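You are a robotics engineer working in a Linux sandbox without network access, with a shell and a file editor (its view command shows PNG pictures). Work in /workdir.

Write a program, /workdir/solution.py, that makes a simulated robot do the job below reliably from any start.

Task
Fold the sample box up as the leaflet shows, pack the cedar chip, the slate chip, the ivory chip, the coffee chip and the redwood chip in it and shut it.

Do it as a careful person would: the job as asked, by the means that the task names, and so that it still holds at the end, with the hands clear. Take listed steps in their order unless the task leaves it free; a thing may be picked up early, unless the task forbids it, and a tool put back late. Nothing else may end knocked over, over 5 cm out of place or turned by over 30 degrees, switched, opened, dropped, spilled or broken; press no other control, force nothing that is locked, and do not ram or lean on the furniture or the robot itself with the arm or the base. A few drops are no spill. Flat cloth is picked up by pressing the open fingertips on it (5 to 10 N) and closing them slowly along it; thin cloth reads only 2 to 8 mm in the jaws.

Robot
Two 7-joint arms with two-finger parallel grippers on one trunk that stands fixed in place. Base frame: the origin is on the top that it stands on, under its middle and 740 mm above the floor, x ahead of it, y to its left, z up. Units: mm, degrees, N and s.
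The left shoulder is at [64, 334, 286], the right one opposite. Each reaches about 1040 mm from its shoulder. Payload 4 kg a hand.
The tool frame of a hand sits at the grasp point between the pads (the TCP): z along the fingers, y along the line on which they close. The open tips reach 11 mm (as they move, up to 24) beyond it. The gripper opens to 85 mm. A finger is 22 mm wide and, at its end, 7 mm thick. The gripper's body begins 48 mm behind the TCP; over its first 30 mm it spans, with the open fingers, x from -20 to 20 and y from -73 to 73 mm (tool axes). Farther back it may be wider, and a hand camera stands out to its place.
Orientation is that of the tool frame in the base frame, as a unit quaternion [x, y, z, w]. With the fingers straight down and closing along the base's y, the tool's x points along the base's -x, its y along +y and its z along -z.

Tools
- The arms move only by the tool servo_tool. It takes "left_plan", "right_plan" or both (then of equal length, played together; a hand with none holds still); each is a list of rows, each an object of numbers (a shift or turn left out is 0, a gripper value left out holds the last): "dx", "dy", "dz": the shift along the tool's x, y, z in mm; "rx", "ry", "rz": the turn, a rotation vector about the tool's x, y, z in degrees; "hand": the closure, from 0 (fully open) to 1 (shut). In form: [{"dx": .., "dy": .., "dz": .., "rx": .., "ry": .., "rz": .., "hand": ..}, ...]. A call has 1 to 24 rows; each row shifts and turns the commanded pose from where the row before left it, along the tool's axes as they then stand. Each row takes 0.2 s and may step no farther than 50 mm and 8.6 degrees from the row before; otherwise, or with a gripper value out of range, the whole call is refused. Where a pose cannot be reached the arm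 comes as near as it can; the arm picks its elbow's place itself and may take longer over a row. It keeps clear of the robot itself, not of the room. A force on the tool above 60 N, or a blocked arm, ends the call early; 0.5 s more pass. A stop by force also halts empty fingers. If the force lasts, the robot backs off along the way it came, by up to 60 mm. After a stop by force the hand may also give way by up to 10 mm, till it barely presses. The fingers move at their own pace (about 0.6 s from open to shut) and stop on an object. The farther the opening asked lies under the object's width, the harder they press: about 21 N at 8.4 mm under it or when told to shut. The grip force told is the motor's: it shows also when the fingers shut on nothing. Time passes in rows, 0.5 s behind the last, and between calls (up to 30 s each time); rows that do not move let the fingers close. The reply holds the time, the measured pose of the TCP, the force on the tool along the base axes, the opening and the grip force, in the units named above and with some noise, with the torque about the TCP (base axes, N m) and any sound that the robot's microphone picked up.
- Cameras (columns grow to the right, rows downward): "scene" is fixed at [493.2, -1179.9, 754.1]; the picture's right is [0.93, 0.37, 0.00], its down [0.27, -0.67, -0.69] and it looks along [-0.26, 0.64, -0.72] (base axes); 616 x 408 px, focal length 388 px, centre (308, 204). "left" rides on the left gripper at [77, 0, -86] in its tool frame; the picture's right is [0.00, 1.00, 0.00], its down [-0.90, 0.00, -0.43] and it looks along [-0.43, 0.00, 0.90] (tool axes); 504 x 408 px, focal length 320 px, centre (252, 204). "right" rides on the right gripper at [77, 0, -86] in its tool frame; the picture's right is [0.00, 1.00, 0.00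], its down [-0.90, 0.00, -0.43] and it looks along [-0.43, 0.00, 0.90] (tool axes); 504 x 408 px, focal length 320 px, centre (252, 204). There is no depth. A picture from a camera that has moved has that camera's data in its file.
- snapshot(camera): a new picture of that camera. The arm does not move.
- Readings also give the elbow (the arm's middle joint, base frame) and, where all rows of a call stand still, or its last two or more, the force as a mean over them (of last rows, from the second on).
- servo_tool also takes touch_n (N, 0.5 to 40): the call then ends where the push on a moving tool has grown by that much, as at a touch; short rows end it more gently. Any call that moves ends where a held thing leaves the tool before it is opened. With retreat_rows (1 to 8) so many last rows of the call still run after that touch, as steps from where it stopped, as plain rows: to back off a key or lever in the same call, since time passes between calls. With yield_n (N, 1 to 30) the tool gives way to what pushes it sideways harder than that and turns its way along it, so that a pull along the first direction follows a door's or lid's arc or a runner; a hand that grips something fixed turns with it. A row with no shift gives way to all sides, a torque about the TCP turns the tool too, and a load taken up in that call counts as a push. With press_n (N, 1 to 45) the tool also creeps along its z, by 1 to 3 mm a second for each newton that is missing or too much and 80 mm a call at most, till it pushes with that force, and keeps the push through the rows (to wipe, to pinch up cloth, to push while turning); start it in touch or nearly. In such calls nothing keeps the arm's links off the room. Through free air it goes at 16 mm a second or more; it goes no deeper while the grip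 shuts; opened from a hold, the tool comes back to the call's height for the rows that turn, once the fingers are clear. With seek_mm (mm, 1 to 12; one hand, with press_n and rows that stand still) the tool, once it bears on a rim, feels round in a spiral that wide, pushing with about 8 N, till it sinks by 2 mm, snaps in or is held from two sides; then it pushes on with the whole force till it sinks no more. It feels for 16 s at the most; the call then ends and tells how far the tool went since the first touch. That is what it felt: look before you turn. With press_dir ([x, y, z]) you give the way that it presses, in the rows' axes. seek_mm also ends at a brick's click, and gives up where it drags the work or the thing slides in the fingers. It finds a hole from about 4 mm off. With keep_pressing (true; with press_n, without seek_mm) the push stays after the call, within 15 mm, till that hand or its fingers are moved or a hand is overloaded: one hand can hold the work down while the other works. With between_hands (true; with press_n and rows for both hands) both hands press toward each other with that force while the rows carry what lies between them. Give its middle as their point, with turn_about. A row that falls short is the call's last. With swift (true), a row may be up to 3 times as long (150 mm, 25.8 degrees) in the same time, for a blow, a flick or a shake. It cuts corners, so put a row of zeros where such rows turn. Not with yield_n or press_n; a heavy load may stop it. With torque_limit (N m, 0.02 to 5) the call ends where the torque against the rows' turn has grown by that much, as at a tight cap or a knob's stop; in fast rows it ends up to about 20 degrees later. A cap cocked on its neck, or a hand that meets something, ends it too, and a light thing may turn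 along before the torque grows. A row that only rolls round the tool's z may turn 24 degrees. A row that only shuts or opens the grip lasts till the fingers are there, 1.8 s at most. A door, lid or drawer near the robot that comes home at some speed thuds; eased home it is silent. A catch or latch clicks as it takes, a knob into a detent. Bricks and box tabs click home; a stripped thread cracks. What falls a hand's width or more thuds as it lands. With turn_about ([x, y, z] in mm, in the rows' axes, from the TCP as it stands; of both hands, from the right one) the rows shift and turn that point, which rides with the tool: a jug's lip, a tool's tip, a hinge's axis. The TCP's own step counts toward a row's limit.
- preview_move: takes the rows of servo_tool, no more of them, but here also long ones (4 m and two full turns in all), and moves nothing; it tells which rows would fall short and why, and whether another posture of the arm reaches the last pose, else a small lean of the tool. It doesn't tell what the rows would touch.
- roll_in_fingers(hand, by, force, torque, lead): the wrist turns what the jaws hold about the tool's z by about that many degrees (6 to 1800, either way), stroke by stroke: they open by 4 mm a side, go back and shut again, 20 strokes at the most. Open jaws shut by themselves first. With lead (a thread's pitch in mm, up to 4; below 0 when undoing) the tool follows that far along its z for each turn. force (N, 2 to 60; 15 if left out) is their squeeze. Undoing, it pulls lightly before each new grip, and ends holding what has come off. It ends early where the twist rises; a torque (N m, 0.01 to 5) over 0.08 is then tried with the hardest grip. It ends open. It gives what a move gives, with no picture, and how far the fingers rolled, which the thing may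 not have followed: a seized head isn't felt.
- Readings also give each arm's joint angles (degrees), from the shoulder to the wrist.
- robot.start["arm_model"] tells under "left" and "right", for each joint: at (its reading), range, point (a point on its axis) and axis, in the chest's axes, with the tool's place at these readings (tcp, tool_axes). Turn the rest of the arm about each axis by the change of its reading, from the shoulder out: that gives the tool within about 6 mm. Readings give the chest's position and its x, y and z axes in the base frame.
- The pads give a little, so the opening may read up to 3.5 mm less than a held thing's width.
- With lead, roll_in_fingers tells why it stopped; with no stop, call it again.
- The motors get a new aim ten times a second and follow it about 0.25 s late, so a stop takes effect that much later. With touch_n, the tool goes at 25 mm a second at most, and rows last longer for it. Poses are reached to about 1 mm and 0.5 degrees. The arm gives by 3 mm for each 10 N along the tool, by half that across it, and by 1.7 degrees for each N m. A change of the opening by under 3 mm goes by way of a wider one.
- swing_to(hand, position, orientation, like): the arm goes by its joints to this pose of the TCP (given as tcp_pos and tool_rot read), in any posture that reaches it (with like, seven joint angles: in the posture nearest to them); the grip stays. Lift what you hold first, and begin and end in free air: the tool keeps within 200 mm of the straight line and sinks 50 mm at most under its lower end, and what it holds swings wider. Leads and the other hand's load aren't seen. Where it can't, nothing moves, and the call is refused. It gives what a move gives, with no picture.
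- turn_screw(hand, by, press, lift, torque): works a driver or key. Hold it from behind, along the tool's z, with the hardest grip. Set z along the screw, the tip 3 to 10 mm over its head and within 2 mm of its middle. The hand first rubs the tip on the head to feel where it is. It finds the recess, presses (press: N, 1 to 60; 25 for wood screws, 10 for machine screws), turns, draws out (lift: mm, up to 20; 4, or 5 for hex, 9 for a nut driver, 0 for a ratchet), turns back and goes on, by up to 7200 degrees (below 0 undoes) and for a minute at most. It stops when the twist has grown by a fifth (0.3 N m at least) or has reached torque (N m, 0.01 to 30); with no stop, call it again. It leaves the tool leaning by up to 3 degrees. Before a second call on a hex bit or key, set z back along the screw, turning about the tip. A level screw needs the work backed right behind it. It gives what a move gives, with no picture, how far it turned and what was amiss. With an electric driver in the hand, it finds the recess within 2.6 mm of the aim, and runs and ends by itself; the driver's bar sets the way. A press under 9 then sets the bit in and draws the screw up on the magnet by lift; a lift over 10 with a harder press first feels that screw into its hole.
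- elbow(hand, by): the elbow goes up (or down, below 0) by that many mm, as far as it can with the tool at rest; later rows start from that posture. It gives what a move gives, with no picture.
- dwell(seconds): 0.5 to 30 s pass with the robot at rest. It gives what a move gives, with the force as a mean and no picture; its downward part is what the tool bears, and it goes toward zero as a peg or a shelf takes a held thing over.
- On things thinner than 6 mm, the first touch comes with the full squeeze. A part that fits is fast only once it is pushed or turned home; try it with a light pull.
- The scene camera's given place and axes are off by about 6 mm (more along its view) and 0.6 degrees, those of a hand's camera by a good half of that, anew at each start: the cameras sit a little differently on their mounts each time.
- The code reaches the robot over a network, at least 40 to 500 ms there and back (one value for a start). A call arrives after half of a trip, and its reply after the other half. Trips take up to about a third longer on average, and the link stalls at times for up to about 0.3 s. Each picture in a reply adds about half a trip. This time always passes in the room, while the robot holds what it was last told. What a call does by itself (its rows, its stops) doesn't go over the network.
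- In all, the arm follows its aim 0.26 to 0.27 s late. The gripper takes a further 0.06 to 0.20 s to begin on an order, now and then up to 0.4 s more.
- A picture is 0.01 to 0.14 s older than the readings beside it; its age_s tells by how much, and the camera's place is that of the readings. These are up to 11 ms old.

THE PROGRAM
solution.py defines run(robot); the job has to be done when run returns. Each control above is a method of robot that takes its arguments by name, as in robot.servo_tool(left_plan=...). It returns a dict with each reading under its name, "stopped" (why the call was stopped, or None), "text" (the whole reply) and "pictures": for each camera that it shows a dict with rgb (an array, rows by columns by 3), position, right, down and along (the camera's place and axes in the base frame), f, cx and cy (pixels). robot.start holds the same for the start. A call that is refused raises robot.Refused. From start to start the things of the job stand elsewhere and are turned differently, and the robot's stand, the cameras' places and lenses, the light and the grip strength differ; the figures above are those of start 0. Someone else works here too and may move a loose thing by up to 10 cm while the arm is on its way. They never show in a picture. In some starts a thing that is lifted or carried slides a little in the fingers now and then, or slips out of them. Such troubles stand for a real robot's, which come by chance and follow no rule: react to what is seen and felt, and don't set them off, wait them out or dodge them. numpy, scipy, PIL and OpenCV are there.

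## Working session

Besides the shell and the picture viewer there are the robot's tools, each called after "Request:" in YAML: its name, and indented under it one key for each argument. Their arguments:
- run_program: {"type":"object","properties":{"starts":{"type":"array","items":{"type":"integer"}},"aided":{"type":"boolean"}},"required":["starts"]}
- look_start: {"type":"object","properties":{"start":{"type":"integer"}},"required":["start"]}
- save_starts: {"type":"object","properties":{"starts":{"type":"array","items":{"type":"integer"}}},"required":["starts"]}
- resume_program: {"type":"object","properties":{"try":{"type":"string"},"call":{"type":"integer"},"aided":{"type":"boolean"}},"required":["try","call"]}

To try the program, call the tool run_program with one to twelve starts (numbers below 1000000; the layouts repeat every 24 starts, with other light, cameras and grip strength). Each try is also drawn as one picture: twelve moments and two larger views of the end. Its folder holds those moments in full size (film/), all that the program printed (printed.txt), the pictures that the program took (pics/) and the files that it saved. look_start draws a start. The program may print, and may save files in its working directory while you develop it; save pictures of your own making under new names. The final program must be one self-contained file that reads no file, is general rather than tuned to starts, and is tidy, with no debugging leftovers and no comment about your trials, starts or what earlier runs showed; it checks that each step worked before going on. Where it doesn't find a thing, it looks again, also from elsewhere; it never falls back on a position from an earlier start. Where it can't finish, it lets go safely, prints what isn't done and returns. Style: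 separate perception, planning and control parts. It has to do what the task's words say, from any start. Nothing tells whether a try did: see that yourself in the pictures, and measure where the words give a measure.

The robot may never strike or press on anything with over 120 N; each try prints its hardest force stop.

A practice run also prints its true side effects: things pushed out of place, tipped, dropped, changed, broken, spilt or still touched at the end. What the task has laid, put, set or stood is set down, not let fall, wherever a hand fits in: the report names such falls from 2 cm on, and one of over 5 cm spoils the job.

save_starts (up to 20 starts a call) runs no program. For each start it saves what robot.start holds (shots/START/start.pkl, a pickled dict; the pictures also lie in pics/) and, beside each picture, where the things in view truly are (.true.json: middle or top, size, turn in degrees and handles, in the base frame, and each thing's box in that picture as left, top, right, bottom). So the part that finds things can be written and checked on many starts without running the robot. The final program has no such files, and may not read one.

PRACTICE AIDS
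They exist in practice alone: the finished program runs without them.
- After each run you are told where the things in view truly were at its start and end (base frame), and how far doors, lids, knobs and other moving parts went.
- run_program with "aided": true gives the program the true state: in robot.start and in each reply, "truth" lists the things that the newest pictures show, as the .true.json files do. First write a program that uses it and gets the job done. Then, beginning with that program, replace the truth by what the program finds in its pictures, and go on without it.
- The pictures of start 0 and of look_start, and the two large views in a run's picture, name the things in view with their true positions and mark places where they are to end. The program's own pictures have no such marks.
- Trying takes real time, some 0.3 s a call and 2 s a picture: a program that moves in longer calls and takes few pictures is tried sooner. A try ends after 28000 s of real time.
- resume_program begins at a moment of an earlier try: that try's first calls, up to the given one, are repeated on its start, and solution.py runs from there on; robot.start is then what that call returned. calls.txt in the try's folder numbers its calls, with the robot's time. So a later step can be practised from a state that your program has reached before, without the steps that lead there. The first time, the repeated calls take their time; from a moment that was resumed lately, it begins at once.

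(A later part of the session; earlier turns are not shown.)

```bash
cd /workdir && ls runs/103_start0; for k in 22 12 15 19 6 17; do echo "=== $k"; awk '/pack_one/{f=1} f' runs/103_start$k/log.txt | grep -v "^    -> F\|pack_one\|SEE err\|slide\|TEXT heard\|STOP\|crease_lid\|tuck lid\|close_lid" | cut -c1-190 | head -50; done
```

```text
calls.txt
film
film.png
loc0057.pkl
loc0061.pkl
loc0074.pkl
loc0085.pkl
loc0089.pkl
loc0094.pkl
loc0100.pkl
loc0104.pkl
loc0117.pkl
loc0127.pkl
loc0133.pkl
loc0138.pkl
loc0150.pkl
loc0154.pkl
loc0164.pkl
loc0172.pkl
loc0176.pkl
loc0185.pkl
loc0191.pkl
loc0197.pkl
loc0201.pkl
loc0216.pkl
loc0219.pkl
loc0229.pkl
loc0237.pkl
loc0242.pkl
loc0254.pkl
loc0258.pkl
loc0275.pkl
loc0284.pkl
loc0289.pkl
loc0303.pkl
loc0307.pkl
loc0314.pkl
loc0321.pkl
loc0327.pkl
loc0335.pkl
loc0339.pkl
loc0347.pkl
loc0358.pkl
loc0363.pkl
loc0366.pkl
loc0381.pkl
loc0384.pkl
loc0389.pkl
loc0403.pkl
loc0407.pkl
loc0412.pkl
loc0422.pkl
loc0433.pkl
loc0439.pkl
loc0450.pkl
loc0456.pkl
loc0461.pkl
loc0468.pkl
loc0472.pkl
loc0480.pkl
loc0499.pkl
loc0514.pkl
loc0539.pkl
loc0562.pkl
loc0572.pkl
loc0594.pkl
loc0611.pkl
loc0621.pkl
loc0626.pkl
loc0636.pkl
loc0647.pkl
loc0652.pkl
loc0669.pkl
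loc0682.pkl
loc0696.pkl
loc0701.pkl
loc0707.pkl
loc0710.pkl
loc0718.pkl
loc0723.pkl
loc0734.pkl
log.txt
pics
printed.txt
room.pkl
seek547.pkl
seek598.pkl
solution.py
state100.pkl
state127.pkl
state150.pkl
state172.pkl
state185.pkl
state201.pkl
state219.pkl
state229.pkl
state231.pkl
state254.pkl
state275.pkl
state303.pkl
state314.pkl
state335.pkl
state347.pkl
state366.pkl
state389.pkl
state403.pkl
state422.pkl
state439.pkl
state450.pkl
state468.pkl
state480.pkl
state504.pkl
state519.pkl
state536.pkl
state547.pkl
state562.pkl
state57.pkl
state577.pkl
state591.pkl
state598.pkl
state616.pkl
state641.pkl
state669.pkl
state682.pkl
state707.pkl
state723.pkl
state85.pkl
survey.pkl
=== 22
  [544] packed [ 1.1 35.9 12.5] 0 [1]
  [557] DROP over [-52.9 -13.6 132.2] ced[-441,81,10]y31t0 sla[0,36,13]y0t0 ivo[-260,61,10]y-27t0 cof[-312,223,10]y27t0 red[-53,-17,13]y14t0
Trying a chip again: injected drop
  [562-571] seek [ 507.8 -320.5    0. ] 3 missing 0 [1, 2, 1, 2] [array([ 506.8, -325.7,   12.6])]
[571] set_aside [ 506.8 -325.7   12.6] 
  [593] recovered: missing 0 packed 1 ced[-440,82,10]y31t0 sla[0,37,13]y0t0 ivo[-260,62,10]y-27t0 cof[-311,224,10]y27t0 red[-290,388,10]y70t0
  [612] packed [-51.4 -18.5  12.5] 0 [1]
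  [630] packed [ 52.4 -18.9  12.5] 0 [2]
  [649] packed [ 52.8 -21.1  31.5] 0 [1]
  [664] DROP wall [-116.3  -32.3  128.1] ced[-239,-32,10]y-55t180 sla[2,37,13]y0t0 ivo[53,-21,32]y0t0 cof[53,-17,13]y-1t0 red[-49,-18,13]y0t0
Trying a chip again: injected drop
  [669-672] seek [ 441.4 -327.5    0. ] 1 missing 0 [2] [array([ 321.2, -306.8,    9.5])]
  [672] recovered: missing 0 packed 4 ced[-239,-31,10]y-55t180 sla[1,36,13]y0t0 ivo[52,-22,32]y0t0 cof[53,-17,13]y-1t0 red[-50,-18,13]y0t0
  [690] packed [-50.3 -20.6  31.5] 0 [2]
=== 12
  [471] packed [-1.  40.  12.5] -2 [1]
  [497] packed [-52.7 -18.7  12.5] 0 [1]
  [519] DROP lid [-33.7 248.3 191.3] ced[-33,272,34]y0t40 sla[-53,-19,13]y-1t0 ivo[-260,317,10]y-14t0 cof[-249,485,10]y-14t0 red[-1,41,13]y-2t0
Trying a chip again: injected drop
  [524-532] seek [ 219.8 -368.7    0. ] 3 missing 0 [1, 2, 4] [array([ 231. , -347.1,   30.2])]
[532] set_aside [ 231.  -347.1   30.2] 
  [556] recovered: missing 0 packed 2 ced[-65,530,10]y-33t0 sla[-52,-19,13]y-0t0 ivo[-260,317,10]y-13t0 cof[-249,485,10]y-13t0 red[0,41,13]y-1t0
[556] set_aside [  82.8 -599.    12.5] 
[586] set_aside [ 155.1 -569.9   12.5] 
[621] tilt back wall ('r', [1, 10, -1])
  [662] packed [ 0.1 36.3 12.5] 0 [1]
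  [684] packed [-52.3 -18.3  12.5] 0 [1]
  [716] packed [ 51.  -22.8  12.5] -2 [7]
Trying a chip again: the chip is not to be seen where it was
  [730-735] seek [  47.5 -206.5    9.5] 1 missing 0 [2, 1] [array([  48. , -204.8,    9.5])]
  [735] recovered: missing 0 packed 3 ced[0,37,13]y0t0 sla[52,-16,13]y-1t0 ivo[-477,100,10]y27t0 cof[-577,234,10]y27t0 red[-52,-18,13]y0t0
  [762] packed [ 49.5 -26.3  31.5] 2 [1]
  [785] DROP wall [-81.9  72.9 157.6] ced[2,35,13]y-2t0 sla[52,-18,13]y-1t0 ivo[50,-26,32]y1t0 cof[-57,62,26]y-89t90 red[-52,-18,13]y0t0
Trying a chip again: injected drop
  [791-887] seek [ 219.  -335.1    0. ] 21 missing 1 [] []
  [897-927] seek [ 219.  -335.1    0. ] 6 missing 0 [59] [array([ 136. , -541.5,    9.5])]
  [927] recovered: missing 0 packed 4 ced[0,36,13]y-2t0 sla[50,-17,13]y-1t0 ivo[48,-27,32]y1t0 cof[-58,62,26]y-90t90 red[-52,-18,13]y0t0
Trying a chip again: a finger came down on something beside the chip
[961] FAIL 
  File "solution.py", line 2784, in view_of
    v=super().view_of(*a)
  File "solution.py", line 2064, in view_of
    return self.view(hand)
           ~~~~~~~~~^^^^^^
  File "solution.py", line 2766, in view
    picture=picture or s.hands.picture(camera); v=super().view(camera,picture); v.picture=picture; return v
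                       ~~~~~~~~~~~~~~~^^^^^^^^
  File "solution.py", line 1903, in picture
    return self.note(self.robot.snapshot(camera=camera))["pictures"][camera]
           ~~~~~~~~~^^^^^^^^^^^^^^^^^^^^^^^^^^^^^^^^^^^^
  File "solution.py", line 2866, in lim
    if J.n>960: raise RuntimeError('too long')
                ^^^^^^^^^^^^^^^^^^^^^^^^^^^^^^
RuntimeError: too long

=== 15
  [556] DROP lid [-53.6 171.4 175.1] ced[-560,-246,10]y-72t0 sla[-54,165,13]y11t0 ivo[-222,-281,10]y49t0 cof[-274,51,10]y14t0 red[-204,-65,10]y-84t0
Trying a chip again: injected drop
  [560-568] seek [ 353.  -485.9    0. ] 3 missing 0 [1, 1, 2, 1, 1] [array([ 346.5, -483.2,   13.7])]
[568] set_aside [ 346.5 -483.2   13.7] 
  [586] recovered: missing 0 packed 0 ced[-559,-245,10]y-72t0 sla[340,135,10]y-71t0 ivo[-221,-280,10]y49t0 cof[-274,52,10]y14t0 red[-204,-64,10]y-84t0
Trying a chip again: the fingers did not get the chip
  [597-602] seek [ 186.5 -843.2    9.5] 1 missing 0 [1, 1, 2, 1, 2] [array([ 182. , -845. ,    9.5])]
  [602] recovered: missing 0 packed 0 ced[-559,-244,10]y-72t0 sla[341,132,10]y-75t0 ivo[-221,-280,10]y49t0 cof[-274,53,10]y14t0 red[-204,-64,10]y-84t0
  [619] packed [ 0.8 35.9 12.5] 2 [1]
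  [635] packed [-51.6 -17.5  12.5] -2 [2]
Trying a chip again: the fingers did not get the chip
  [672-676] seek [127.2 128.8   9.5] 1 missing 0 [1, 1, 2] [array([123.8, 129.8,   9.5])]
  [676] recovered: missing 0 packed 2 ced[-565,-522,10]y-47t0 sla[1,36,13]y1t0 ivo[-236,-439,10]y69t0 cof[-52,-18,13]y-1t0 red[-294,-230,10]y-64t0
  [705] packed [ 52.1 -16.8  12.5] 0 [1]
Trying a chip again: the chip is not to be seen where it was
  [719-726] seek [ -17.  -177.2    9.5] 1 missing 0 [1, 9] [array([ -25.8, -182.2,    9.5])]
  [726] recovered: missing 0 packed 3 ced[51,-16,13]y-1t0 sla[1,36,13]y1t0 ivo[-237,-439,10]y69t0 cof[-52,-18,13]y-1t0 red[-294,-230,10]y-64t0
Trying a chip again: the chip is not to be seen where it was
  [737-745] seek [ -25.8 -182.2    9.5] 1 missing 0 [1, 9] [array([ -25.2, -181.8,    9.5])]
  [745] recovered: missing 0 packed 3 ced[51,-16,13]y-1t0 sla[1,36,13]y1t0 ivo[-236,-439,10]y69t0 cof[-52,-18,13]y-1t0 red[-294,-230,10]y-64t0
  [765] packed [51.8 -9.3 31.5] 2 [2]
  [780] DROP wall [-96.1 -14.2 126.7] ced[51,-17,13]y-1t0 sla[2,36,13]y1t0 ivo[51,-8,32]y0t0 cof[-50,-18,13]y-2t0 red[-87,-16,26]y75t90
Trying a chip again: injected drop
  [786-793] seek [ 220.9 -554.3    0. ] 3 missing 0 [11] [array([ 218.9, -556.1,   34.9])]
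[793] set_aside [ 218.9 -556.1   34.9] 
A chip was not taken off the card: the chip is not to be seen where it was
  [800] recovered: missing 1 packed 4 ced[51,-16,13]y-1t0 sla[1,36,13]y1t0 ivo[51,-7,32]y0t0 cof[-50,-18,13]y-2t0 red[-88,-16,26]y75t90
  [803-811] seek [ 218.9 -556.1   34.9] 3 missing 0 [10] [array([ 218.8, -555.5,   34. ])]
[811] set_aside [ 218.8 -555.5   34. ] 
A chip was not taken off the card: the fingers did not get the chip
  [820] recovered: missing 1 packed 4 ced[50,-16,13]y0t0 sla[1,36,13]y1t0 ivo[49,-8,32]y1t0 cof[-62,-17,13]y-3t0 red[-101,-16,26]y0t91
  [824-839] seek [ 218.8 -555.5   34. ] 6 missing 0 [34] [array([ 187.6, -566.3,   40.5])]
[839] set_aside [ 187.6 -566.3   40.5] 
A chip was not taken off the card: the chip is not to be seen where it was
  [847] recovered: missing 1 packed 4 ced[50,-16,13]y0t0 sla[1,36,13]y1t0 ivo[50,-8,32]y1t0 cof[-62,-17,13]y-3t0 red[-101,-16,26]y0t91
  [850-873] seek [ 187.6 -566.3   40.5] 10 missing 0 [18] [array([ 187.1, -666. ,   28.8])]
[873] set_aside [ 187.1 -666.    28.8] 
A chip was not taken off the card: the fingers did not get the chip
  [887] recovered: missing 1 packed 4 ced[50,-16,13]y0t0 sla[-6,33,13]y3t0 ivo[49,-10,32]y6t0 cof[-62,-17,13]y-3t0 red[-101,-16,26]y0t91
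  [890-896] seek [ 187.1 -666.    28.8] 3 missing 0 [15] [array([ 212. , -562.9,   37.3])]
[896] set_aside [ 212.  -562.9   37.3] 
A chip was not taken off the card: the chip is not to be seen where it was
  [902] recovered: missing 1 packed 4 ced[50,-16,13]y0t0 sla[-7,33,13]y3t0 ivo[49,-11,32]y6t0 cof[-62,-17,13]y-3t0 red[-101,-16,26]y0t91
[961] FAIL =True)
    ~~~~~~~~~~~^^^^^^^^^^^^^^^^^^^^^^^^^^^^^^^^^^^^^^^^^
  File "solution.py", line 2000, in arrive
    self.go(hand, list(poses) + [poses[-1]] * 2, step, **options)
    ~~~~~~~^^^^^^^^^^^^^^^^^^^^^^^^^^^^^^^^^^^^^^^^^^^^^^^^^^^^^^
  File "solution.py", line 1996, in go
    return self.move({hand: poses}, step, **options)
=== 19
  [506] packed [-0.5 31.6 12.5] 0 [7]
  [525] DROP over [-53.9 -24.8 134.8] ced[-53,-16,13]y10t0 sla[0,38,13]y-0t0 ivo[-232,452,10]y86t0 cof[-85,452,10]y39t0 red[-206,321,10]y-57t0
Trying a chip again: injected drop
  [530-538] seek [ 174.2 -616.2    0. ] 3 missing 0 [1, 1, 1, 2] [array([ 177.8, -609. ,   14.2])]
[538] set_aside [ 177.8 -609.    14.2] 
  [558] recovered: missing 0 packed 1 ced[9,498,10]y16t0 sla[0,38,13]y-0t0 ivo[-232,452,10]y86t0 cof[-86,452,10]y39t0 red[-206,321,10]y-57t0
  [577] packed [-53.7 -18.2  12.5] 0 [1]
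  [598] packed [ 52.6 -16.6  12.5] 0 [1]
Trying a chip again: the chip is not to be seen where it was
  [609-613] seek [ 133.  -110.     9.5] 1 missing 0 [1, 1] [array([ 133. , -108.5,    9.5])]
  [613] recovered: missing 0 packed 3 ced[-53,-18,13]y1t0 sla[0,38,13]y-0t0 ivo[-232,452,10]y86t0 cof[52,-15,13]y-0t0 red[-206,321,10]y-57t0
  [632] packed [ 52.6 -16.6  31.5] 0 [1]
Trying a chip again: the fingers did not get the chip
  [647-712] seek [ 122.2 -243.     9.5] 18 missing 1 [] []
  [722-790] seek [ 122.2 -243.     9.5] 17 missing 1 [] []
  [790] recovered: missing 1 packed 4 ced[-53,-18,13]y1t0 sla[-1,39,13]y-0t0 ivo[51,-15,32]y1t0 cof[52,-14,13]y-0t0 red[-372,-39,10]y14t0
  [795-852] seek [ 274.7 -674.8    0. ] 16 missing 1 [] []
  [863-935] seek [ 274.7 -674.8    0. ] 19 missing 1 [] []
  [935] recovered: missing 1 packed 4 ced[-52,-18,13]y1t0 sla[0,39,13]y0t0 ivo[53,-15,32]y1t0 cof[53,-14,13]y0t0 red[-97,-124,10]y3t0
[935] FAIL Traceback (most recent call last):
  File "solution.py", line 2826, in guarded
    try: f(); say('DONE')
         ~^^
  File "solution.py", line 2769, in do
    for f in s.stages().values(): f()
                                  ~^^
  File "solution.py", line 2660, in pack
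    raise Trouble(f"only {len(self.packed)} chips are in the box")
<run_path>.Trouble: only 4 chips are in the box

=== 6
  [499] packed [-1.5 39.8 12.5] 0 [1]
  [518] packed [-53.  -18.   12.5] 0 [1]
  [537] DROP lid [ -1.8 163.5 179.8] ced[-1,40,13]y-0t0 sla[-104,547,10]y-59t0 ivo[-53,-18,13]y1t0 cof[-3,171,19]y-1t3 red[-286,301,10]y56t0
Trying a chip again: injected drop
  [542-551] seek [ 320.3 -397.6    0. ] 3 missing 0 [1, 1, 2] [array([ 321.8, -390.4,   20.5])]
[551] set_aside [ 321.8 -390.4   20.5] 
  [569] recovered: missing 0 packed 2 ced[-1,41,13]y0t0 sla[-107,547,10]y-59t0 ivo[-53,-17,13]y1t0 cof[-192,442,10]y-39t0 red[-287,301,10]y56t0
[569] set_aside [ 207.4 -549.4   12.5] 
[588] set_aside [ 276.4 -514.1   12.5] 
[614] tilt back wall ('r', [1, 10, -1])
  [653] packed [-1.4 37.5 12.5] 0 [2]
  [676] packed [-54.4 -18.5  12.5] 0 [1]
Trying a chip again: the chip is not to be seen where it was
  [683-686] seek [ -33.3 -749.4    9.5] 1 missing 0 [1, 1, 1] [array([ -32.8, -750. ,    9.5])]
  [686] recovered: missing 0 packed 2 ced[-54,-19,13]y0t0 sla[-106,547,10]y-59t0 ivo[-204,-291,10]y21t0 cof[-1,38,13]y0t0 red[-286,301,10]y56t0
  [700] packed [ 53.5 -19.4  12.5] 0 [1]
  [724] packed [ 52.3 -19.7  31.5] 0 [1]
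  [742] DROP wall [-27.2  55.7 218.6] ced[-53,-21,13]y0t0 sla[53,-20,32]y-1t0 ivo[54,-20,13]y0t0 cof[16,35,13]y-29t0 red[-39,64,16]y-44t174
Trying a chip again: injected drop
  [745-752] seek [ 256.6 -488.2    0. ] 3 missing 0 [2] [array([ 248.5, -476.1,   18. ])]
[752] set_aside [ 248.5 -476.1   18. ] 
  [771] recovered: missing 0 packed 4 ced[-54,-19,13]y0t0 sla[52,-18,32]y-1t0 ivo[53,-18,13]y0t0 cof[16,37,13]y-29t0 red[-87,519,10]y21t180
  [792] packed [-53.  -18.5  31.5] 0 [2]
=== 17
Trying a chip again: the chip is not to be seen where it was
  [505-512] seek [284.2 214.2   9.5] 1 missing 0 [2, 1, 1, 2, 2] [array([283.8, 214.2,   9.5])]
  [512] recovered: missing 0 packed 0 ced[341,-69,10]y69t0 sla[385,-221,10]y1t0 ivo[413,67,10]y-30t0 cof[499,-112,10]y7t0 red[533,19,10]y43t0
  [533] packed [-1.6 40.2 12.5] 0 [3]
  [554] packed [-51.2 -15.5  12.5] 0 [1]
  [575] DROP lid [-52.8 193.2 162.8] ced[340,-68,10]y68t0 sla[383,-220,10]y0t0 ivo[-1,39,13]y0t0 cof[-54,185,21]y-3t4 red[-52,-16,13]y-1t0
Trying a chip again: injected drop
  [579-591] seek [239.4 692.3   0. ] 3 missing 0 [1, 2, 2] [array([230.4, 690.9,  19.7])]
[591] set_aside [230.4 690.9  19.7] 
  [610] recovered: missing 0 packed 2 ced[341,-70,10]y69t0 sla[385,-222,10]y1t0 ivo[0,37,13]y1t0 cof[461,75,10]y-50t0 red[-50,-18,13]y-0t0
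[610] set_aside [ 45.8 619.7  12.5] 
[630] set_aside [115.2 592.5  12.5] 
[674] tilt back wall ('l', [-1, 10, -1])
  [711] packed [-1.5 37.3 12.5] 0 [2]
Trying a chip again: the chip has left the fingers
  [736-758] seek [ 16.7 750.5   0. ] 7 missing 0 [1, 2, 7, 2] [array([157.8, 448.5,   9.5])]
  [758] recovered: missing 0 packed 1 ced[467,82,10]y88t0 sla[559,-47,10]y20t0 ivo[253,111,10]y-56t0 cof[0,34,13]y0t0 red[440,193,10]y-31t0
  [782] packed [-51.5 -17.3  12.5] 0 [2]
  [806] packed [ 51.4 -21.   12.5] 2 [1]
Trying a chip again: the move of the left hand ended early: stopped in row 15 (left hand): the held thing left the tool; the commanded pose is now the measured one
  [828-831] seek [323.8 432.7   0. ] 1 missing 0 [2, 1] [array([302.5, 324. ,   9.5])]
  [831] recovered: missing 0 packed 3 ced[51,-23,13]y2t0 sla[379,253,10]y-39t0 ivo[253,110,10]y-56t0 cof[0,33,13]y0t0 red[-53,-20,13]y-1t0
  [848] packed [ 52.1 -24.   31.5] 0 [3]
  [868] packed [-51.5 -17.3  31.5] 0 [1]
```

```bash
cd /workdir && for k in runs/102_start*; do echo "== $k"; grep "DROP" $k/log.txt | cut -c1-170; done; for k in 4 10 13; do echo == $k; grep DROP runs/103_start$k/log.txt | cut -c1-170; done; cat dev/inj.py; cat dev/pp.py
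```

```text
== runs/102_start0
  [552] DROP over [ 53.5 -26.3 134.7] ced[54,-17,13]y11t0 sla[1,38,13]y-0t0 ivo[-185,242,10]y-55t0 cof[-53,-19,13]y1t0 red[-312,232,10]y-68t0
  [653] DROP wall [ 37.4  56.7 151. ] ced[54,-20,13]y1t0 sla[1,42,13]y3t0 ivo[-186,241,10]y-55t0 cof[-53,-20,13]y1t0 red[36,72,25]y19t29
== runs/102_start1020
== runs/102_start1022
== runs/102_start1029
== runs/102_start11
  [556] DROP lid [  5.3 184.8 203.5] ced[-1,42,23]y0t13 sla[-200,252,10]y-55t0 ivo[-179,85,10]y-33t0 cof[4,180,13]y-10t0 red[-243,1,10]y73t0
  [656] DROP over [ 51.9  -6.8 137.3] ced[0,39,13]y-1t0 sla[-273,169,10]y-35t0 ivo[66,-12,13]y5t0 cof[-52,-17,13]y0t0 red[-227,-82,10]y-87t0
  [706] DROP wall [-85.6   9.4 144.4] ced[-1,38,13]y-1t0 sla[53,-11,32]y0t0 ivo[66,-13,13]y5t0 cof[-52,-18,13]y0t0 red[-64,44,23]y1t18
== runs/102_start14
  [480] DROP wall [138.4 107.6 121.1] ced[140,283,10]y47t0 sla[87,495,10]y-46t0 ivo[300,242,10]y41t0 cof[119,96,32]y-63t75 red[196,369,10]y68t0
  [687] DROP over [-52.8 -14.9 133.9] ced[-52,-20,13]y-4t0 sla[499,333,10]y-85t0 ivo[-1,37,13]y1t0 cof[129,96,30]y-62t75 red[501,166,10]y29t0
== runs/102_start17
  [484] DROP over [ -0.   44.2 135.7] ced[366,-87,10]y66t0 sla[403,-241,10]y-2t0 ivo[443,46,10]y-33t0 cof[522,-136,10]y4t0 red[0,37,13]y-2t0
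  [628] DROP lid [-29.2 195.2 205.9] ced[-28,181,14]y8t1 sla[408,-240,10]y-1t0 ivo[-49,-30,13]y6t0 cof[53,-20,13]y4t0 red[3,34,13]y5t0
== runs/102_start19
  [510] DROP lid [ 46.9 168.  202.1] ced[-161,287,10]y-9t0 sla[44,162,13]y13t0 ivo[-408,273,10]y-72t0 cof[-272,328,10]y61t0 red[-335,162,10]y-35t0
== runs/102_start3
  [487] DROP wall [ 31.4  75.2 131.3] ced[3,359,10]y-61t0 sla[22,77,20]y19t12 ivo[-90,475,10]y-14t0 cof[-279,426,10]y62t0 red[-116,356,10]y67t0
  [584] DROP lid [  0.7 268.1 203.2] ced[-2,39,13]y-0t0 sla[-53,-17,13]y-0t0 ivo[-89,477,10]y-14t0 cof[999,1084,-730]y-26t180 red[-116,358,10]y67t0
== runs/102_start5
  [478] DROP wall [ 14.9  91.  149.3] ced[11,96,19]y56t12 sla[-129,456,10]y72t0 ivo[-175,244,10]y54t0 cof[-311,294,10]y-33t0 red[-238,382,10]y-16t0
  [559] DROP lid [-33.8 157.4 204.9] ced[-34,162,13]y-0t0 sla[0,48,23]y-4t15 ivo[-176,244,10]y54t0 cof[-312,294,10]y-33t0 red[-239,382,10]y-16t0
  [680] DROP over [-44.2 -20.1 131.5] ced[-53,-21,13]y1t0 sla[1,43,13]y-4t0 ivo[51,-20,32]y-0t0 cof[52,-18,13]y-0t0 red[-51,-32,32]y-0t0
== runs/102_start7
  [485] DROP over [ -0.8  25.7 136.4] ced[-216,294,10]y-77t0 sla[-257,214,10]y46t0 ivo[-223,461,10]y-57t0 cof[-1,35,13]y1t0 red[-345,307,10]y11t0
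  [616] DROP lid [ 25.5 199.  201.8] ced[-216,295,10]y-77t0 sla[0,35,13]y1t0 ivo[-52,-18,13]y-0t180 cof[25,213,17]y-6t1 red[-346,308,10]y11t0
  [702] DROP wall [-29.2  95.8 128.4] ced[54,-18,32]y-0t0 sla[1,34,13]y1t0 ivo[-51,-17,13]y-0t180 cof[52,-18,13]y-0t0 red[0,116,16]y57t5
== runs/102_start9
  [673] DROP over [ 54.  -27.3 134.3] ced[0,39,13]y1t0 sla[-138,329,10]y-17t0 ivo[-52,-17,13]y1t0 cof[-314,382,10]y-49t0 red[54,-17,13]y-0t0
  [704] DROP frac [ 79.3  76.  221.1] ced[-2,39,13]y-0t0 sla[-6,69,32]y21t180 ivo[-52,-17,13]y1t0 cof[-314,381,10]y-49t0 red[54,-18,13]y-0t0
  [860] DROP lid [-46.4 245.4 207.9] ced[-3,39,13]y1t0 sla[-8,68,32]y21t180 ivo[-55,-18,13]y1t0 cof[-47,245,11]y45t2 red[51,-17,13]y-0t0
== 4
  [627] DROP lid [-64.  170.6 165. ] ced[-53,-16,13]y0t0 sla[62,726,10]y-38t0 ivo[275,210,10]y73t0 cof[-1,40,13]y-3t0 red[-67,180,23]y-6t5
  [858] DROP wall [-32.3 103.5 161.2] ced[54,-17,13]y-1t0 sla[0,38,13]y-1t0 ivo[-19,86,31]y29t0 cof[53,-19,32]y0t0 red[-52,-17,13]y-1t0
== 10
  [596] DROP lid [ 27.6 163.2 184.1] ced[-126,408,10]y69t0 sla[1,59,24]y-0t21 ivo[-67,601,10]y-76t0 cof[29,166,13]y-0t0 red[-338,401,10]y-42t0
  [852] DROP over [-47.3 -18.2 130.2] ced[-54,-18,32]y-0t0 sla[1,52,13]y-0t1 ivo[53,-16,13]y1t0 cof[-52,-19,13]y-0t0 red[53,-16,32]y-4t0
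== 13
  [525] DROP lid [ 37.4 168.4 166.2] ced[1,36,13]y-0t0 sla[-52,-21,13]y-0t0 ivo[-99,452,10]y35t0 cof[-213,486,10]y3t0 red[38,174,24]y-0t5
  [859] DROP over [-41.9 -25.2 130.7] ced[-50,-19,13]y1t0 sla[4,38,13]y3t0 ivo[52,-20,32]y1t0 cof[-42,-20,32]y4t0 red[53,-19,13]y-0t0

REAL=[[611.0, -1242.2, 1120.6],[1647.1, -260.7, 872.2],[524.9, 442.1, 414.9]]
def chip_truth(J): return ' '.join(f"{n[:3]}{J.box.local(t['centre']).round().astype(int).tolist()}y{wrap(t['yaw']-J.box.yaw,180):.0f}t{t['tilt']:.0f}".replace(' ','') for n,t in J.T.items() if 'chip' in n)
def inject(J,plan,rng):
    H=J.hands; cruise=H.cruise; put=J.put; one=J.pack_one; J.inside=False
    def pack_one():
        J.inside=True
        try: one()
        finally: J.inside=False
    J.pack_one=pack_one
    def c(hand,poses,holding=False):
        k=len(J.packed); loc=J.box.local(poses[-1][0])
        if not(holding and J.inside and k in plan and covers('base',loc[:2])): return cruise(hand,poses,holding)
        kind=plan.pop(k); pts=[p[hand] for p in H.waypoints({hand:poses},10)]; L=np.array([J.box.local(p[0]) for p in pts])
        if kind=='over': cruise(hand,poses,holding)
        elif kind=='lid':
            cruise(hand,poses,holding); tgt=J.box.point([rng.uniform(-70,70),rng.uniform(150,250),0]); p=H.aim[hand]
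            up=rng.uniform(15,60); H.arrive(hand,[lifted(p,up),(np.array([*tgt[:2],p[0][2]+up]),p[1],p[2])])
        else:
            d=np.maximum(abs(L[:,0])-SIDE_X,abs(L[:,1])-END_Y)
            i=max(np.flatnonzero(d>rng.uniform(-35,25)),default=0) if kind=='wall' else int(rng.uniform(.1,.8)*len(pts))
            H.arrive(hand,pts[:i+1:4]+[pts[i]],holding=True,free=True)
        at=J.box.local(H.aim[hand][0]); H.go(hand,[opened(H.aim[hand],min(H.width(hand)+14,85))]*3); H.go(hand,[opened(H.aim[hand],SQUEEZE)]*5)
        J.view(hand); J.view('scene'); print(f'  [{J.n}] DROP',kind,at,chip_truth(J)); raise Trouble('injected drop')
    H.cruise=c; note=H.note
    def lim(rep):
        if J.n>960: raise RuntimeError('too long')
        return note(rep)
    H.note=lim
    rec=J.recover_chips
    def r():
        lost=J.lost_at is not None
        if lost: J.save()
        rec()
        if lost: print(f'  [{J.n}] recovered: missing',J.missing(),'packed',len(J.packed),chip_truth(J))
    J.recover_chips=r
def run(robot):
    J=Dev(robot); pos=np.array(robot.start['pictures']['scene']['position']); rng=np.random.default_rng(int(abs(pos).sum()*10))
    real=min(np.linalg.norm(pos-p) for p in REAL)<1
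    plan={int(rng.integers(3)):'lid',int(rng.integers(3,5)):str(rng.choice(['over','wall']))} if rng.random()<.6 else {int(rng.integers(1,3)):'over',int(rng.integers(3,5)):'wall'}
    print('plan',plan); inject(J,plan,rng); guarded(J,J.do)
import cv2,numpy as np,sys,glob
ims=[]
for a in sys.argv[1:]:
    r,ns=a.split(':')
    for n in ns.split(','):
        f=glob.glob(f'/workdir/runs/{r.replace("_","_start")}/pics/{int(n):03d}_*.png')[0]; im=cv2.imread(f); im=im[:,56:560].copy() if 'scene' in f else im
        ims.append(cv2.putText(im,f'{r}:{n}',(5,20),0,.7,(0,255,255),2))
c=4 if len(ims)>9 else 3; ims+=[ims[0]*0]*(-len(ims)%c)
im=np.vstack([np.hstack(ims[i:i+c]) for i in range(0,len(ims),c)])
if c==4: im=cv2.resize(im,None,fx=.8,fy=.8,interpolation=cv2.INTER_AREA)
cv2.imwrite('/workdir/pics/a.png',im)
```

```bash
cd /workdir && grep -n "" runs/103_start19/calls.txt | sed -n '632,660p' | cut -c1-160; ls runs/103_start19/pics | sed -n '150,260p' | tr '\n' ' '; sed -n '/\[632\]/,/\[647-712/p' runs/103_start19/log.txt | cut -c1-200
```

```text
632:632 1523.9 s snapshot
633:633 1527.9 s servo_tool
634:634 1529.7 s swing_to
635:635 1532.9 s servo_tool
636:636 1534.6 s swing_to
637:637 1537.0 s servo_tool
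638:638 1538.3 s swing_to
639:639 1538.5 s snapshot
640:640 1539.9 s servo_tool
641:641 1542.1 s servo_tool
642:642 1543.9 s servo_tool
643:643 1547.7 s servo_tool
644:644 1553.4 s servo_tool
645:645 1554.8 s servo_tool
646:646 1555.1 s snapshot
647:647 1555.5 s snapshot
648:648 1563.4 s servo_tool
649:649 1563.6 s snapshot
650:650 1567.7 s servo_tool
651:651 1567.9 s snapshot
652:652 1573.9 s servo_tool
653:653 1576.4 s swing_to
654:654 1580.4 s servo_tool
655:655 1580.6 s snapshot
656:656 1584.6 s servo_tool
657:657 1584.9 s snapshot
658:658 1589.4 s servo_tool
659:659 1589.7 s snapshot
660:660 1594.0 s servo_tool
285_scene.png 286_right.json 286_right.png 299_scene.json 299_scene.png 300_right.json 300_right.png 303_scene.json 303_scene.png 304_right.json 304_right.png 318_scene.json 318_scene.png 319_right.json 319_right.png 328_scene.json 328_scene.png 329_right.json 329_right.png 333_scene.json 333_scene.png 334_right.json 334_right.png 345_scene.json 345_scene.png 346_right.json 346_right.png 349_scene.json 349_scene.png 350_right.json 350_right.png 357_right.json 357_right.png 358_scene.json 358_scene.png 364_scene.json 364_scene.png 365_right.json 365_right.png 369_scene.json 369_scene.png 370_right.json 370_right.png 375_scene.json 375_scene.png 376_right.json 376_right.png 379_scene.json 379_scene.png 380_right.json 380_right.png 386_right.json 386_right.png 387_scene.json 387_scene.png 393_scene.json 393_scene.png 394_right.json 394_right.png 398_scene.json 398_scene.png 399_right.json 399_right.png 404_scene.json 404_scene.png 405_right.json 405_right.png 423_right.json 423_right.png 424_scene.json 424_scene.png 428_scene.json 428_scene.png 429_right.json 429_right.png 435_right.json 435_right.png 436_scene.json 436_scene.png 440_scene.json 440_scene.png 441_right.json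 441_right.png 445_scene.json 445_scene.png 446_right.json 446_right.png 456_scene.json 456_scene.png 457_right.json 457_right.png 466_right.json 466_right.png 467_scene.json 467_scene.png 475_scene.json 475_scene.png 476_right.json 476_right.png 489_right.json 489_right.png 490_scene.json 490_scene.png 493_scene.json 493_scene.png 494_right.json 494_right.png 498_scene.json 498_scene.png 499_right.json 499_right.png   [632] packed [ 52.6 -16.6  31.5] 0 [1]
    -> F 2 2 G30 | fw90 wt80 iw99 bw24 lf97 rs90 rfe90 rbe84 rlw60 ls90 lfe90 lbe89 llw60
[632] pack_one
Trying a chip again: the fingers did not get the chip
  [647-712] seek [ 122.2 -243.     9.5] 18 missing 1 [] []
```

```bash
cd /workdir && python3 dev/pp.py 103_19:639,646,647,649,651,655,657,659 ; sed -n '/^def chips_on_table/,/^def chips_on_card/p' src/b_see.py; sed -n '/^def find_table/,/^def /p' src/b_see.py
```

```text
def chips_on_table(views, tables, table, leaflet):
    centres = level(lattice((-700, -1300), (1100, 1300), 7).reshape(-1, 2), CHIP[2] / 2)
    backgrounds = {view: lambda points, view=view, colour=colour: like_table(view.colour(points), colour) & ~leaflet.hides(view, points)
                   for view, colour in zip(views, tables)}
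    return find_chips(backgrounds, centres[table.depth(centres) > 0])


def card_colour(views, box):
    """The colour of the flat blank, in views of one camera."""
    flat = lattice((-160, -190), (160, 340), 10).reshape(-1, 2)
    points = box.point(level(flat[on_blank(flat, -10)], CARD))
    return np.median(np.concatenate([view.colour(points)[view.shows(points)] for view in views]), 0)


def explained(view, card, blocks):
    """For each pixel, 1 where it has the card's colour or shows one of the blocks, else 0."""
    off = view.colours - card
    mask = ((abs(off[..., WARM] - 0.08) < 0.26) & (abs(off[..., GREEN]) < 0.15)).astype(np.float32)
    for middle, axes, half in blocks:
        uv, depth = view.project(middle + list(itertools.product(FLIPS, repeat=3)) * (half + 2) @ axes.T)
        if depth.min() > 30:
            cv2.fillConvexPoly(mask, cv2.convexHull(uv.astype(np.int32)), 1.0)
    return mask


def chips_on_card(views, cards, box, packed):
def find_table(views, tables, box, feet, leaflet=None):
    """The nearest straight lines at which the table's colour ends, round the things that stand on it."""
    cell, half = 6.0, 150
    standing = np.array([*feet, *box.point([[0, 0, 0], [0, 130, 0]]), *(leaflet.corners() if leaflet else ())]) - box.origin
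    insets = np.where(np.arange(len(standing)) < 4, 45, -20)
    ground = level(lattice(box.origin[:2] - half * cell, box.origin[:2] + half * cell, cell))
    hidden = on_blank(box.local(ground)[..., :2], 25)
    plans = []
    for view, table in zip(views, tables):
        colours = cv2.GaussianBlur(view.colour(ground), (0, 0), 0.8)
        seen = view.shows(ground) & ~hidden & ~(leaflet.hides(view, ground) if leaflet else hidden)
        plans.append(np.dstack([colours, np.where(seen, 1 + like_table(colours, table), 0)]).astype(np.float32))

    def lines(yaw):
        """For each distance from the blank in that direction, the length of edge less that of plain table."""
        steps, inside = 0.0, 0.0
        for plan in plans:
            turned = cv2.warpAffine(plan, cv2.getRotationMatrix2D((half, half), -yaw, 1), plan.shape[:2],
                                    flags=cv2.INTER_NEAREST)
            inner, outer = turned[half - 2:-4], turned[half + 2:]
            counts = (inner[..., 3] == 2) & (outer[..., 3] > 0)
            step = np.linalg.norm(inner[..., :3] - outer[..., :3], axis=-1)
            steps, inside = steps + np.clip(step / 0.12, 0, 1) * counts, inside + counts
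        return cell * ((steps - 0.55 * inside) / np.maximum(inside, 1)).sum(1), (inside > 0).sum(1)

    def edge(yaw):
        score, plain = lines(yaw)
        least = (standing @ heading(yaw) + insets).max()
        score[:int(least / cell)] = 0
        if score.max() < 45:
            return 0.0, max(cell * max(np.flatnonzero(plain > 10), default=0), least)
        first = np.flatnonzero(score >= max(0.4 * score.max(), 45))[0]
        band = np.maximum(score[first:first + 5] - 0.4 * score[first:first + 5].max(), 0)
        return score[first:first + 5].max(), cell * (first + band @ np.arange(len(band)) / band.sum())

    yaw = max(np.arange(0, 90, 1.0), key=lambda yaw: sum(edge(yaw + 90 * k)[0] for k in range(4)))
    return Table(yaw, [edge(yaw + 90 * k)[1] + box.origin @ heading(yaw + 90 * k) for k in range(4)])


def find_clutter(views, tables, table, known):Traceback (most recent call last):
  File "/workdir/dev/pp.py", line 6, in <module>
    f=glob.glob(f'/workdir/runs/{r.replace("_","_start")}/pics/{int(n):03d}_*.png')[0]; im=cv2.imread(f); im=im[:,56:560].copy() if 'scene' in f else im
      ~~~~~~~~~~~~~~~~~~~~~~~~~~~~~~~~~~~~~~~~~~~~~~~~~~~~~~~~~~~~~~~~~~~~~~~~~~~~~^^^
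IndexError: list index out of range
```

View /workdir/pics/a.png

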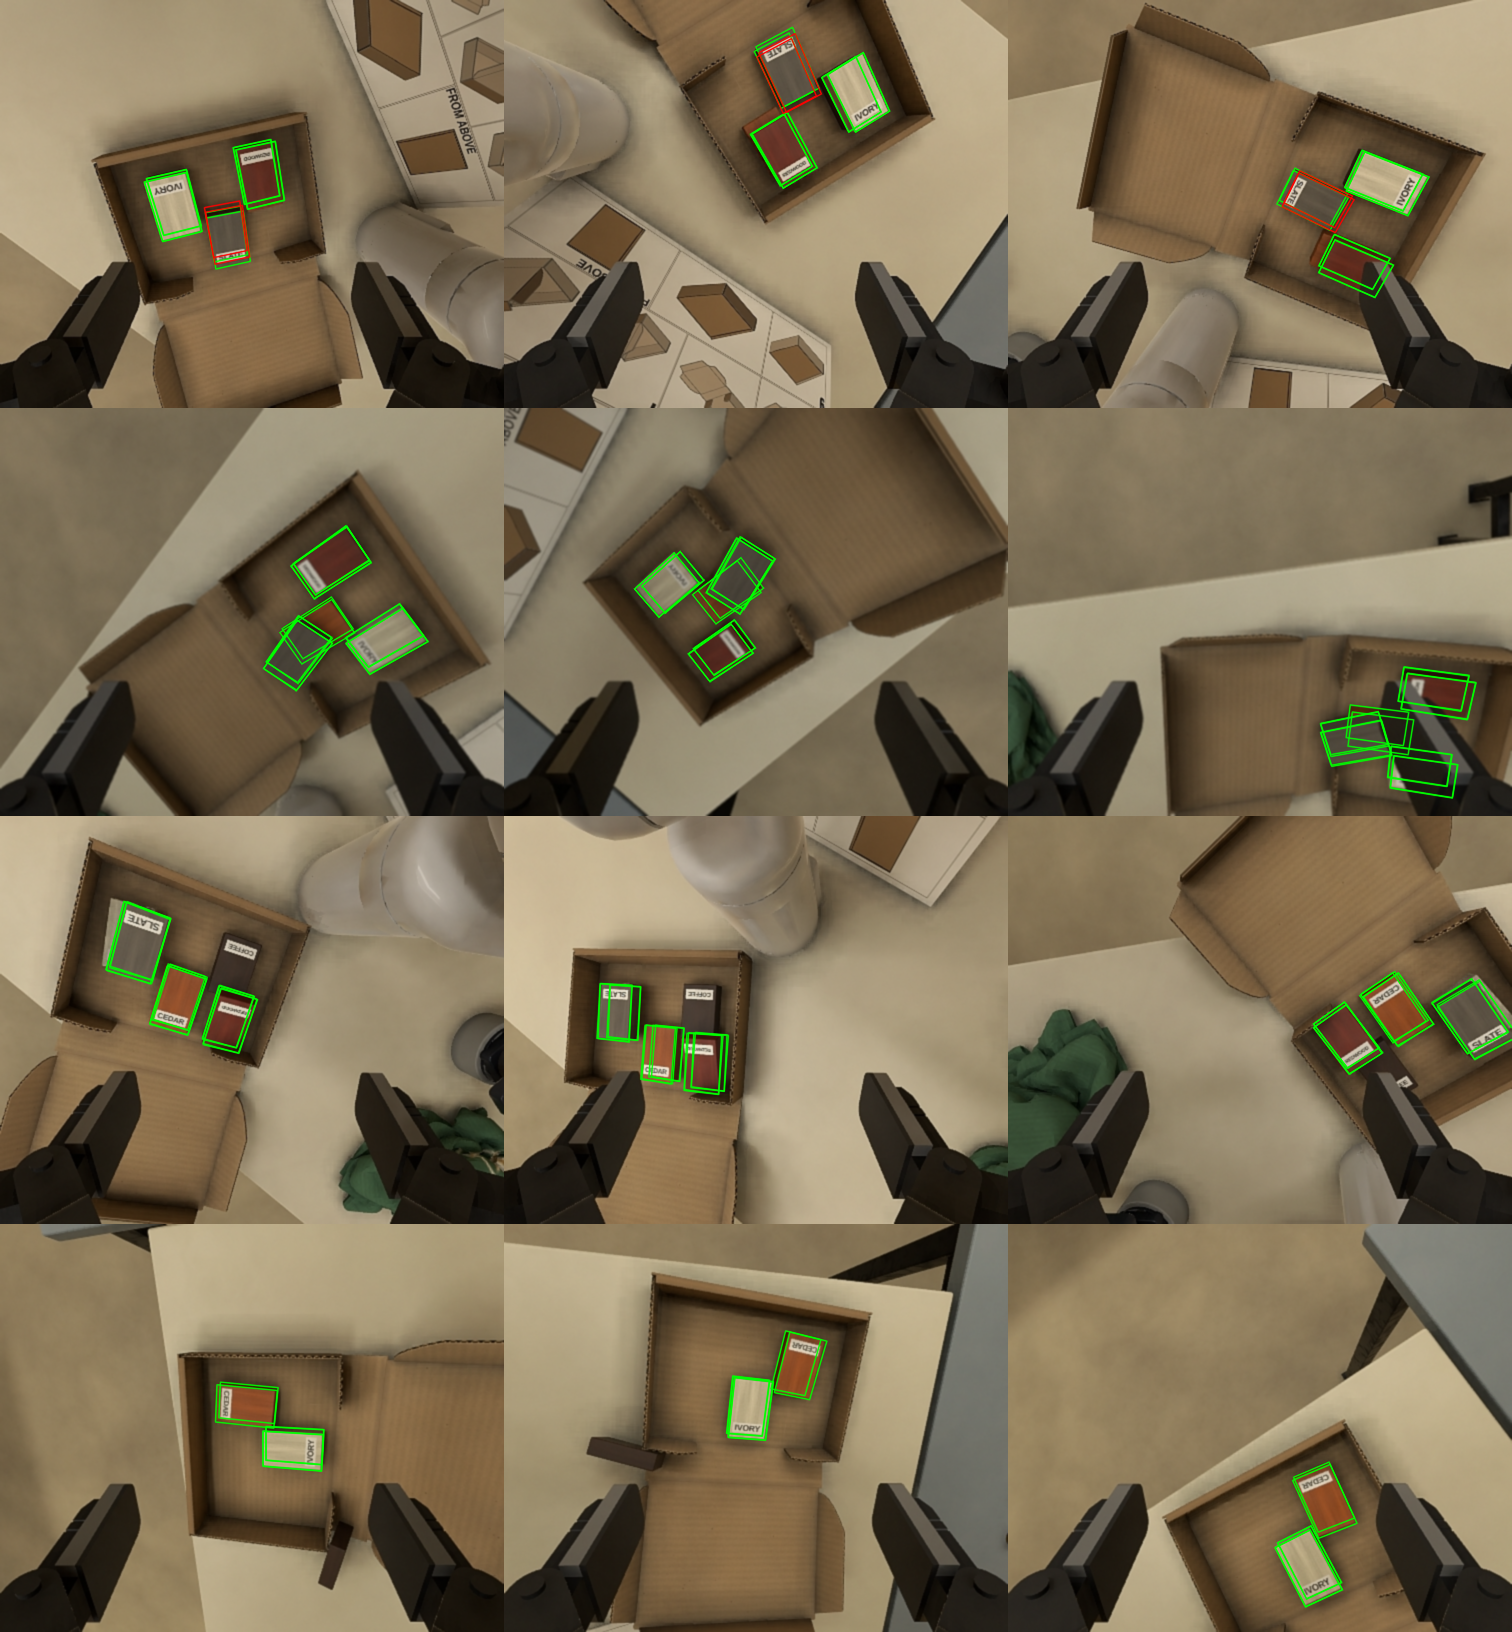

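```bash
cd /workdir && ls runs/103_start19/pics | grep png | awk -F_ '$1>=630 && $1<=720' | tr '\n' ' '; ls runs/103_start19/*.pkl | grep seek
```

```text
633_right.png 639_right.png 643_right.png 644_scene.png 648_left.png 651_right.png 661_scene.png 662_right.png 667_right.png 674_right.png 681_right.png 682_scene.png 684_left.png 686_left.png 690_left.png 692_left.png 694_left.png 703_left.png 709_right.png 712_left.png 714_left.png 716_left.png runs/103_start19/seek538.pkl
runs/103_start19/seek613.pkl
runs/103_start19/seek712.pkl
runs/103_start19/seek790.pkl
runs/103_start19/seek852.pkl
runs/103_start19/seek935.pkl
```

```bash
cd /workdir && ls runs/103_start19/pics | grep png | awk -F_ '$1>=720 && $1<=800' | tr '\n' ' '; wc -l runs/103_start19/calls.txt; python3 dev/pp.py 103_19:667,674,681,682,684,686,690,692,694; sed -n '/^def find_chips/,/^def chips_on_table/p' src/b_see.py; grep -n "seek" dev/aid.py
```

```text
728_right.png 731_right.png 733_right.png 738_right.png 740_right.png 743_right.png 747_right.png 749_left.png 753_scene.png 754_right.png 758_scene.png 759_right.png 762_left.png 764_left.png 769_left.png 771_left.png 773_left.png 779_left.png 784_right.png 788_right.png 792_right.png 795_right.png 797_right.png 800_right.png 935 runs/103_start19/calls.txt
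def find_chips(backgrounds, centres, ground=np.eye(3)):
    """(Clearness, chip) for the chips near these centres, clearest first.

    For each view, `backgrounds` tells which of the points round a chip look as they should.
    """
    guesses, circle = [], np.array([ground @ heading(azimuth) for azimuth in range(0, 360, 20)])
    square = level(lattice((-30, -30), (30, 30), 15).reshape(-1, 2), CHIP[2] / 2) @ ground.T
    for view, background in backgrounds.items():
        seen = centres[view.shows(centres[:, None] + 38 * circle[::2]).all(1)]
        ring, patch = seen[:, None] + 56 * circle - ground[:, 2] * CHIP[2] / 2, view.colour(seen[:, None] + square)
        seen = seen[(background(ring).mean(1) > 0.55) & (np.linalg.norm(patch.std(1), axis=-1) > 0.05)]
        for yaw in range(0, 180, 12) if len(seen) else ():
            sides = np.clip(chip_edges(view, seen, ground @ turn(UP, yaw), 5.0).max(2) / 0.2, 0, 1).mean(2)
            guesses += [(score, *centre, yaw) for score, centre in zip(sides.min(1) + sides.mean(1), seen) if score > 1.2]
    guesses, found = np.array(sorted(guesses, reverse=True)).reshape(-1, 5), []
    while len(guesses) and len(found) < 12:
        near = [view for view in backgrounds if view.project(guesses[0, 1:4])[1] < 750]
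        chip, clearness = fit_chip(near, Chip(guesses[0, 1:4], guesses[0, 4], ground), 18.0, 18.0)
        if all(np.linalg.norm(chip.centre - known.centre) > 40 for _, known in found):
            found.append((clearness * (0.6 + 0.4 * lies_free(near, backgrounds, chip)), chip))
        guesses = guesses[np.linalg.norm(guesses[:, 1:4] - guesses[0, 1:4], axis=1) > 42]
    return sorted(found, key=lambda entry: -entry[0])


def chips_on_table(views, tables, table, leaflet):
57:    def seek_chips(s,near):
58:        n=s.n; s.log_views=[]; known=[(c.centre,c.yaw) for c in s.planner.chips]; super().seek_chips(near); v=s.log_views; s.log_views=None
59:        print(f'  [{n}-{s.n}] seek',near,len(v),'missing',s.missing(),s.chip_err(s.planner.chips),[c.centre for c in s.planner.chips][len(known):])
60:        pickle.dump(dict(views=s.packv(v),T=s.T,mounts=s.mounts,box=(s.box.origin,s.box.yaw,s.box.angles),packed=s.extra(),known=known,cards=s.card_colours,tables=s.table_colours),open(f'seek{s.n}.pkl','wb'))
```

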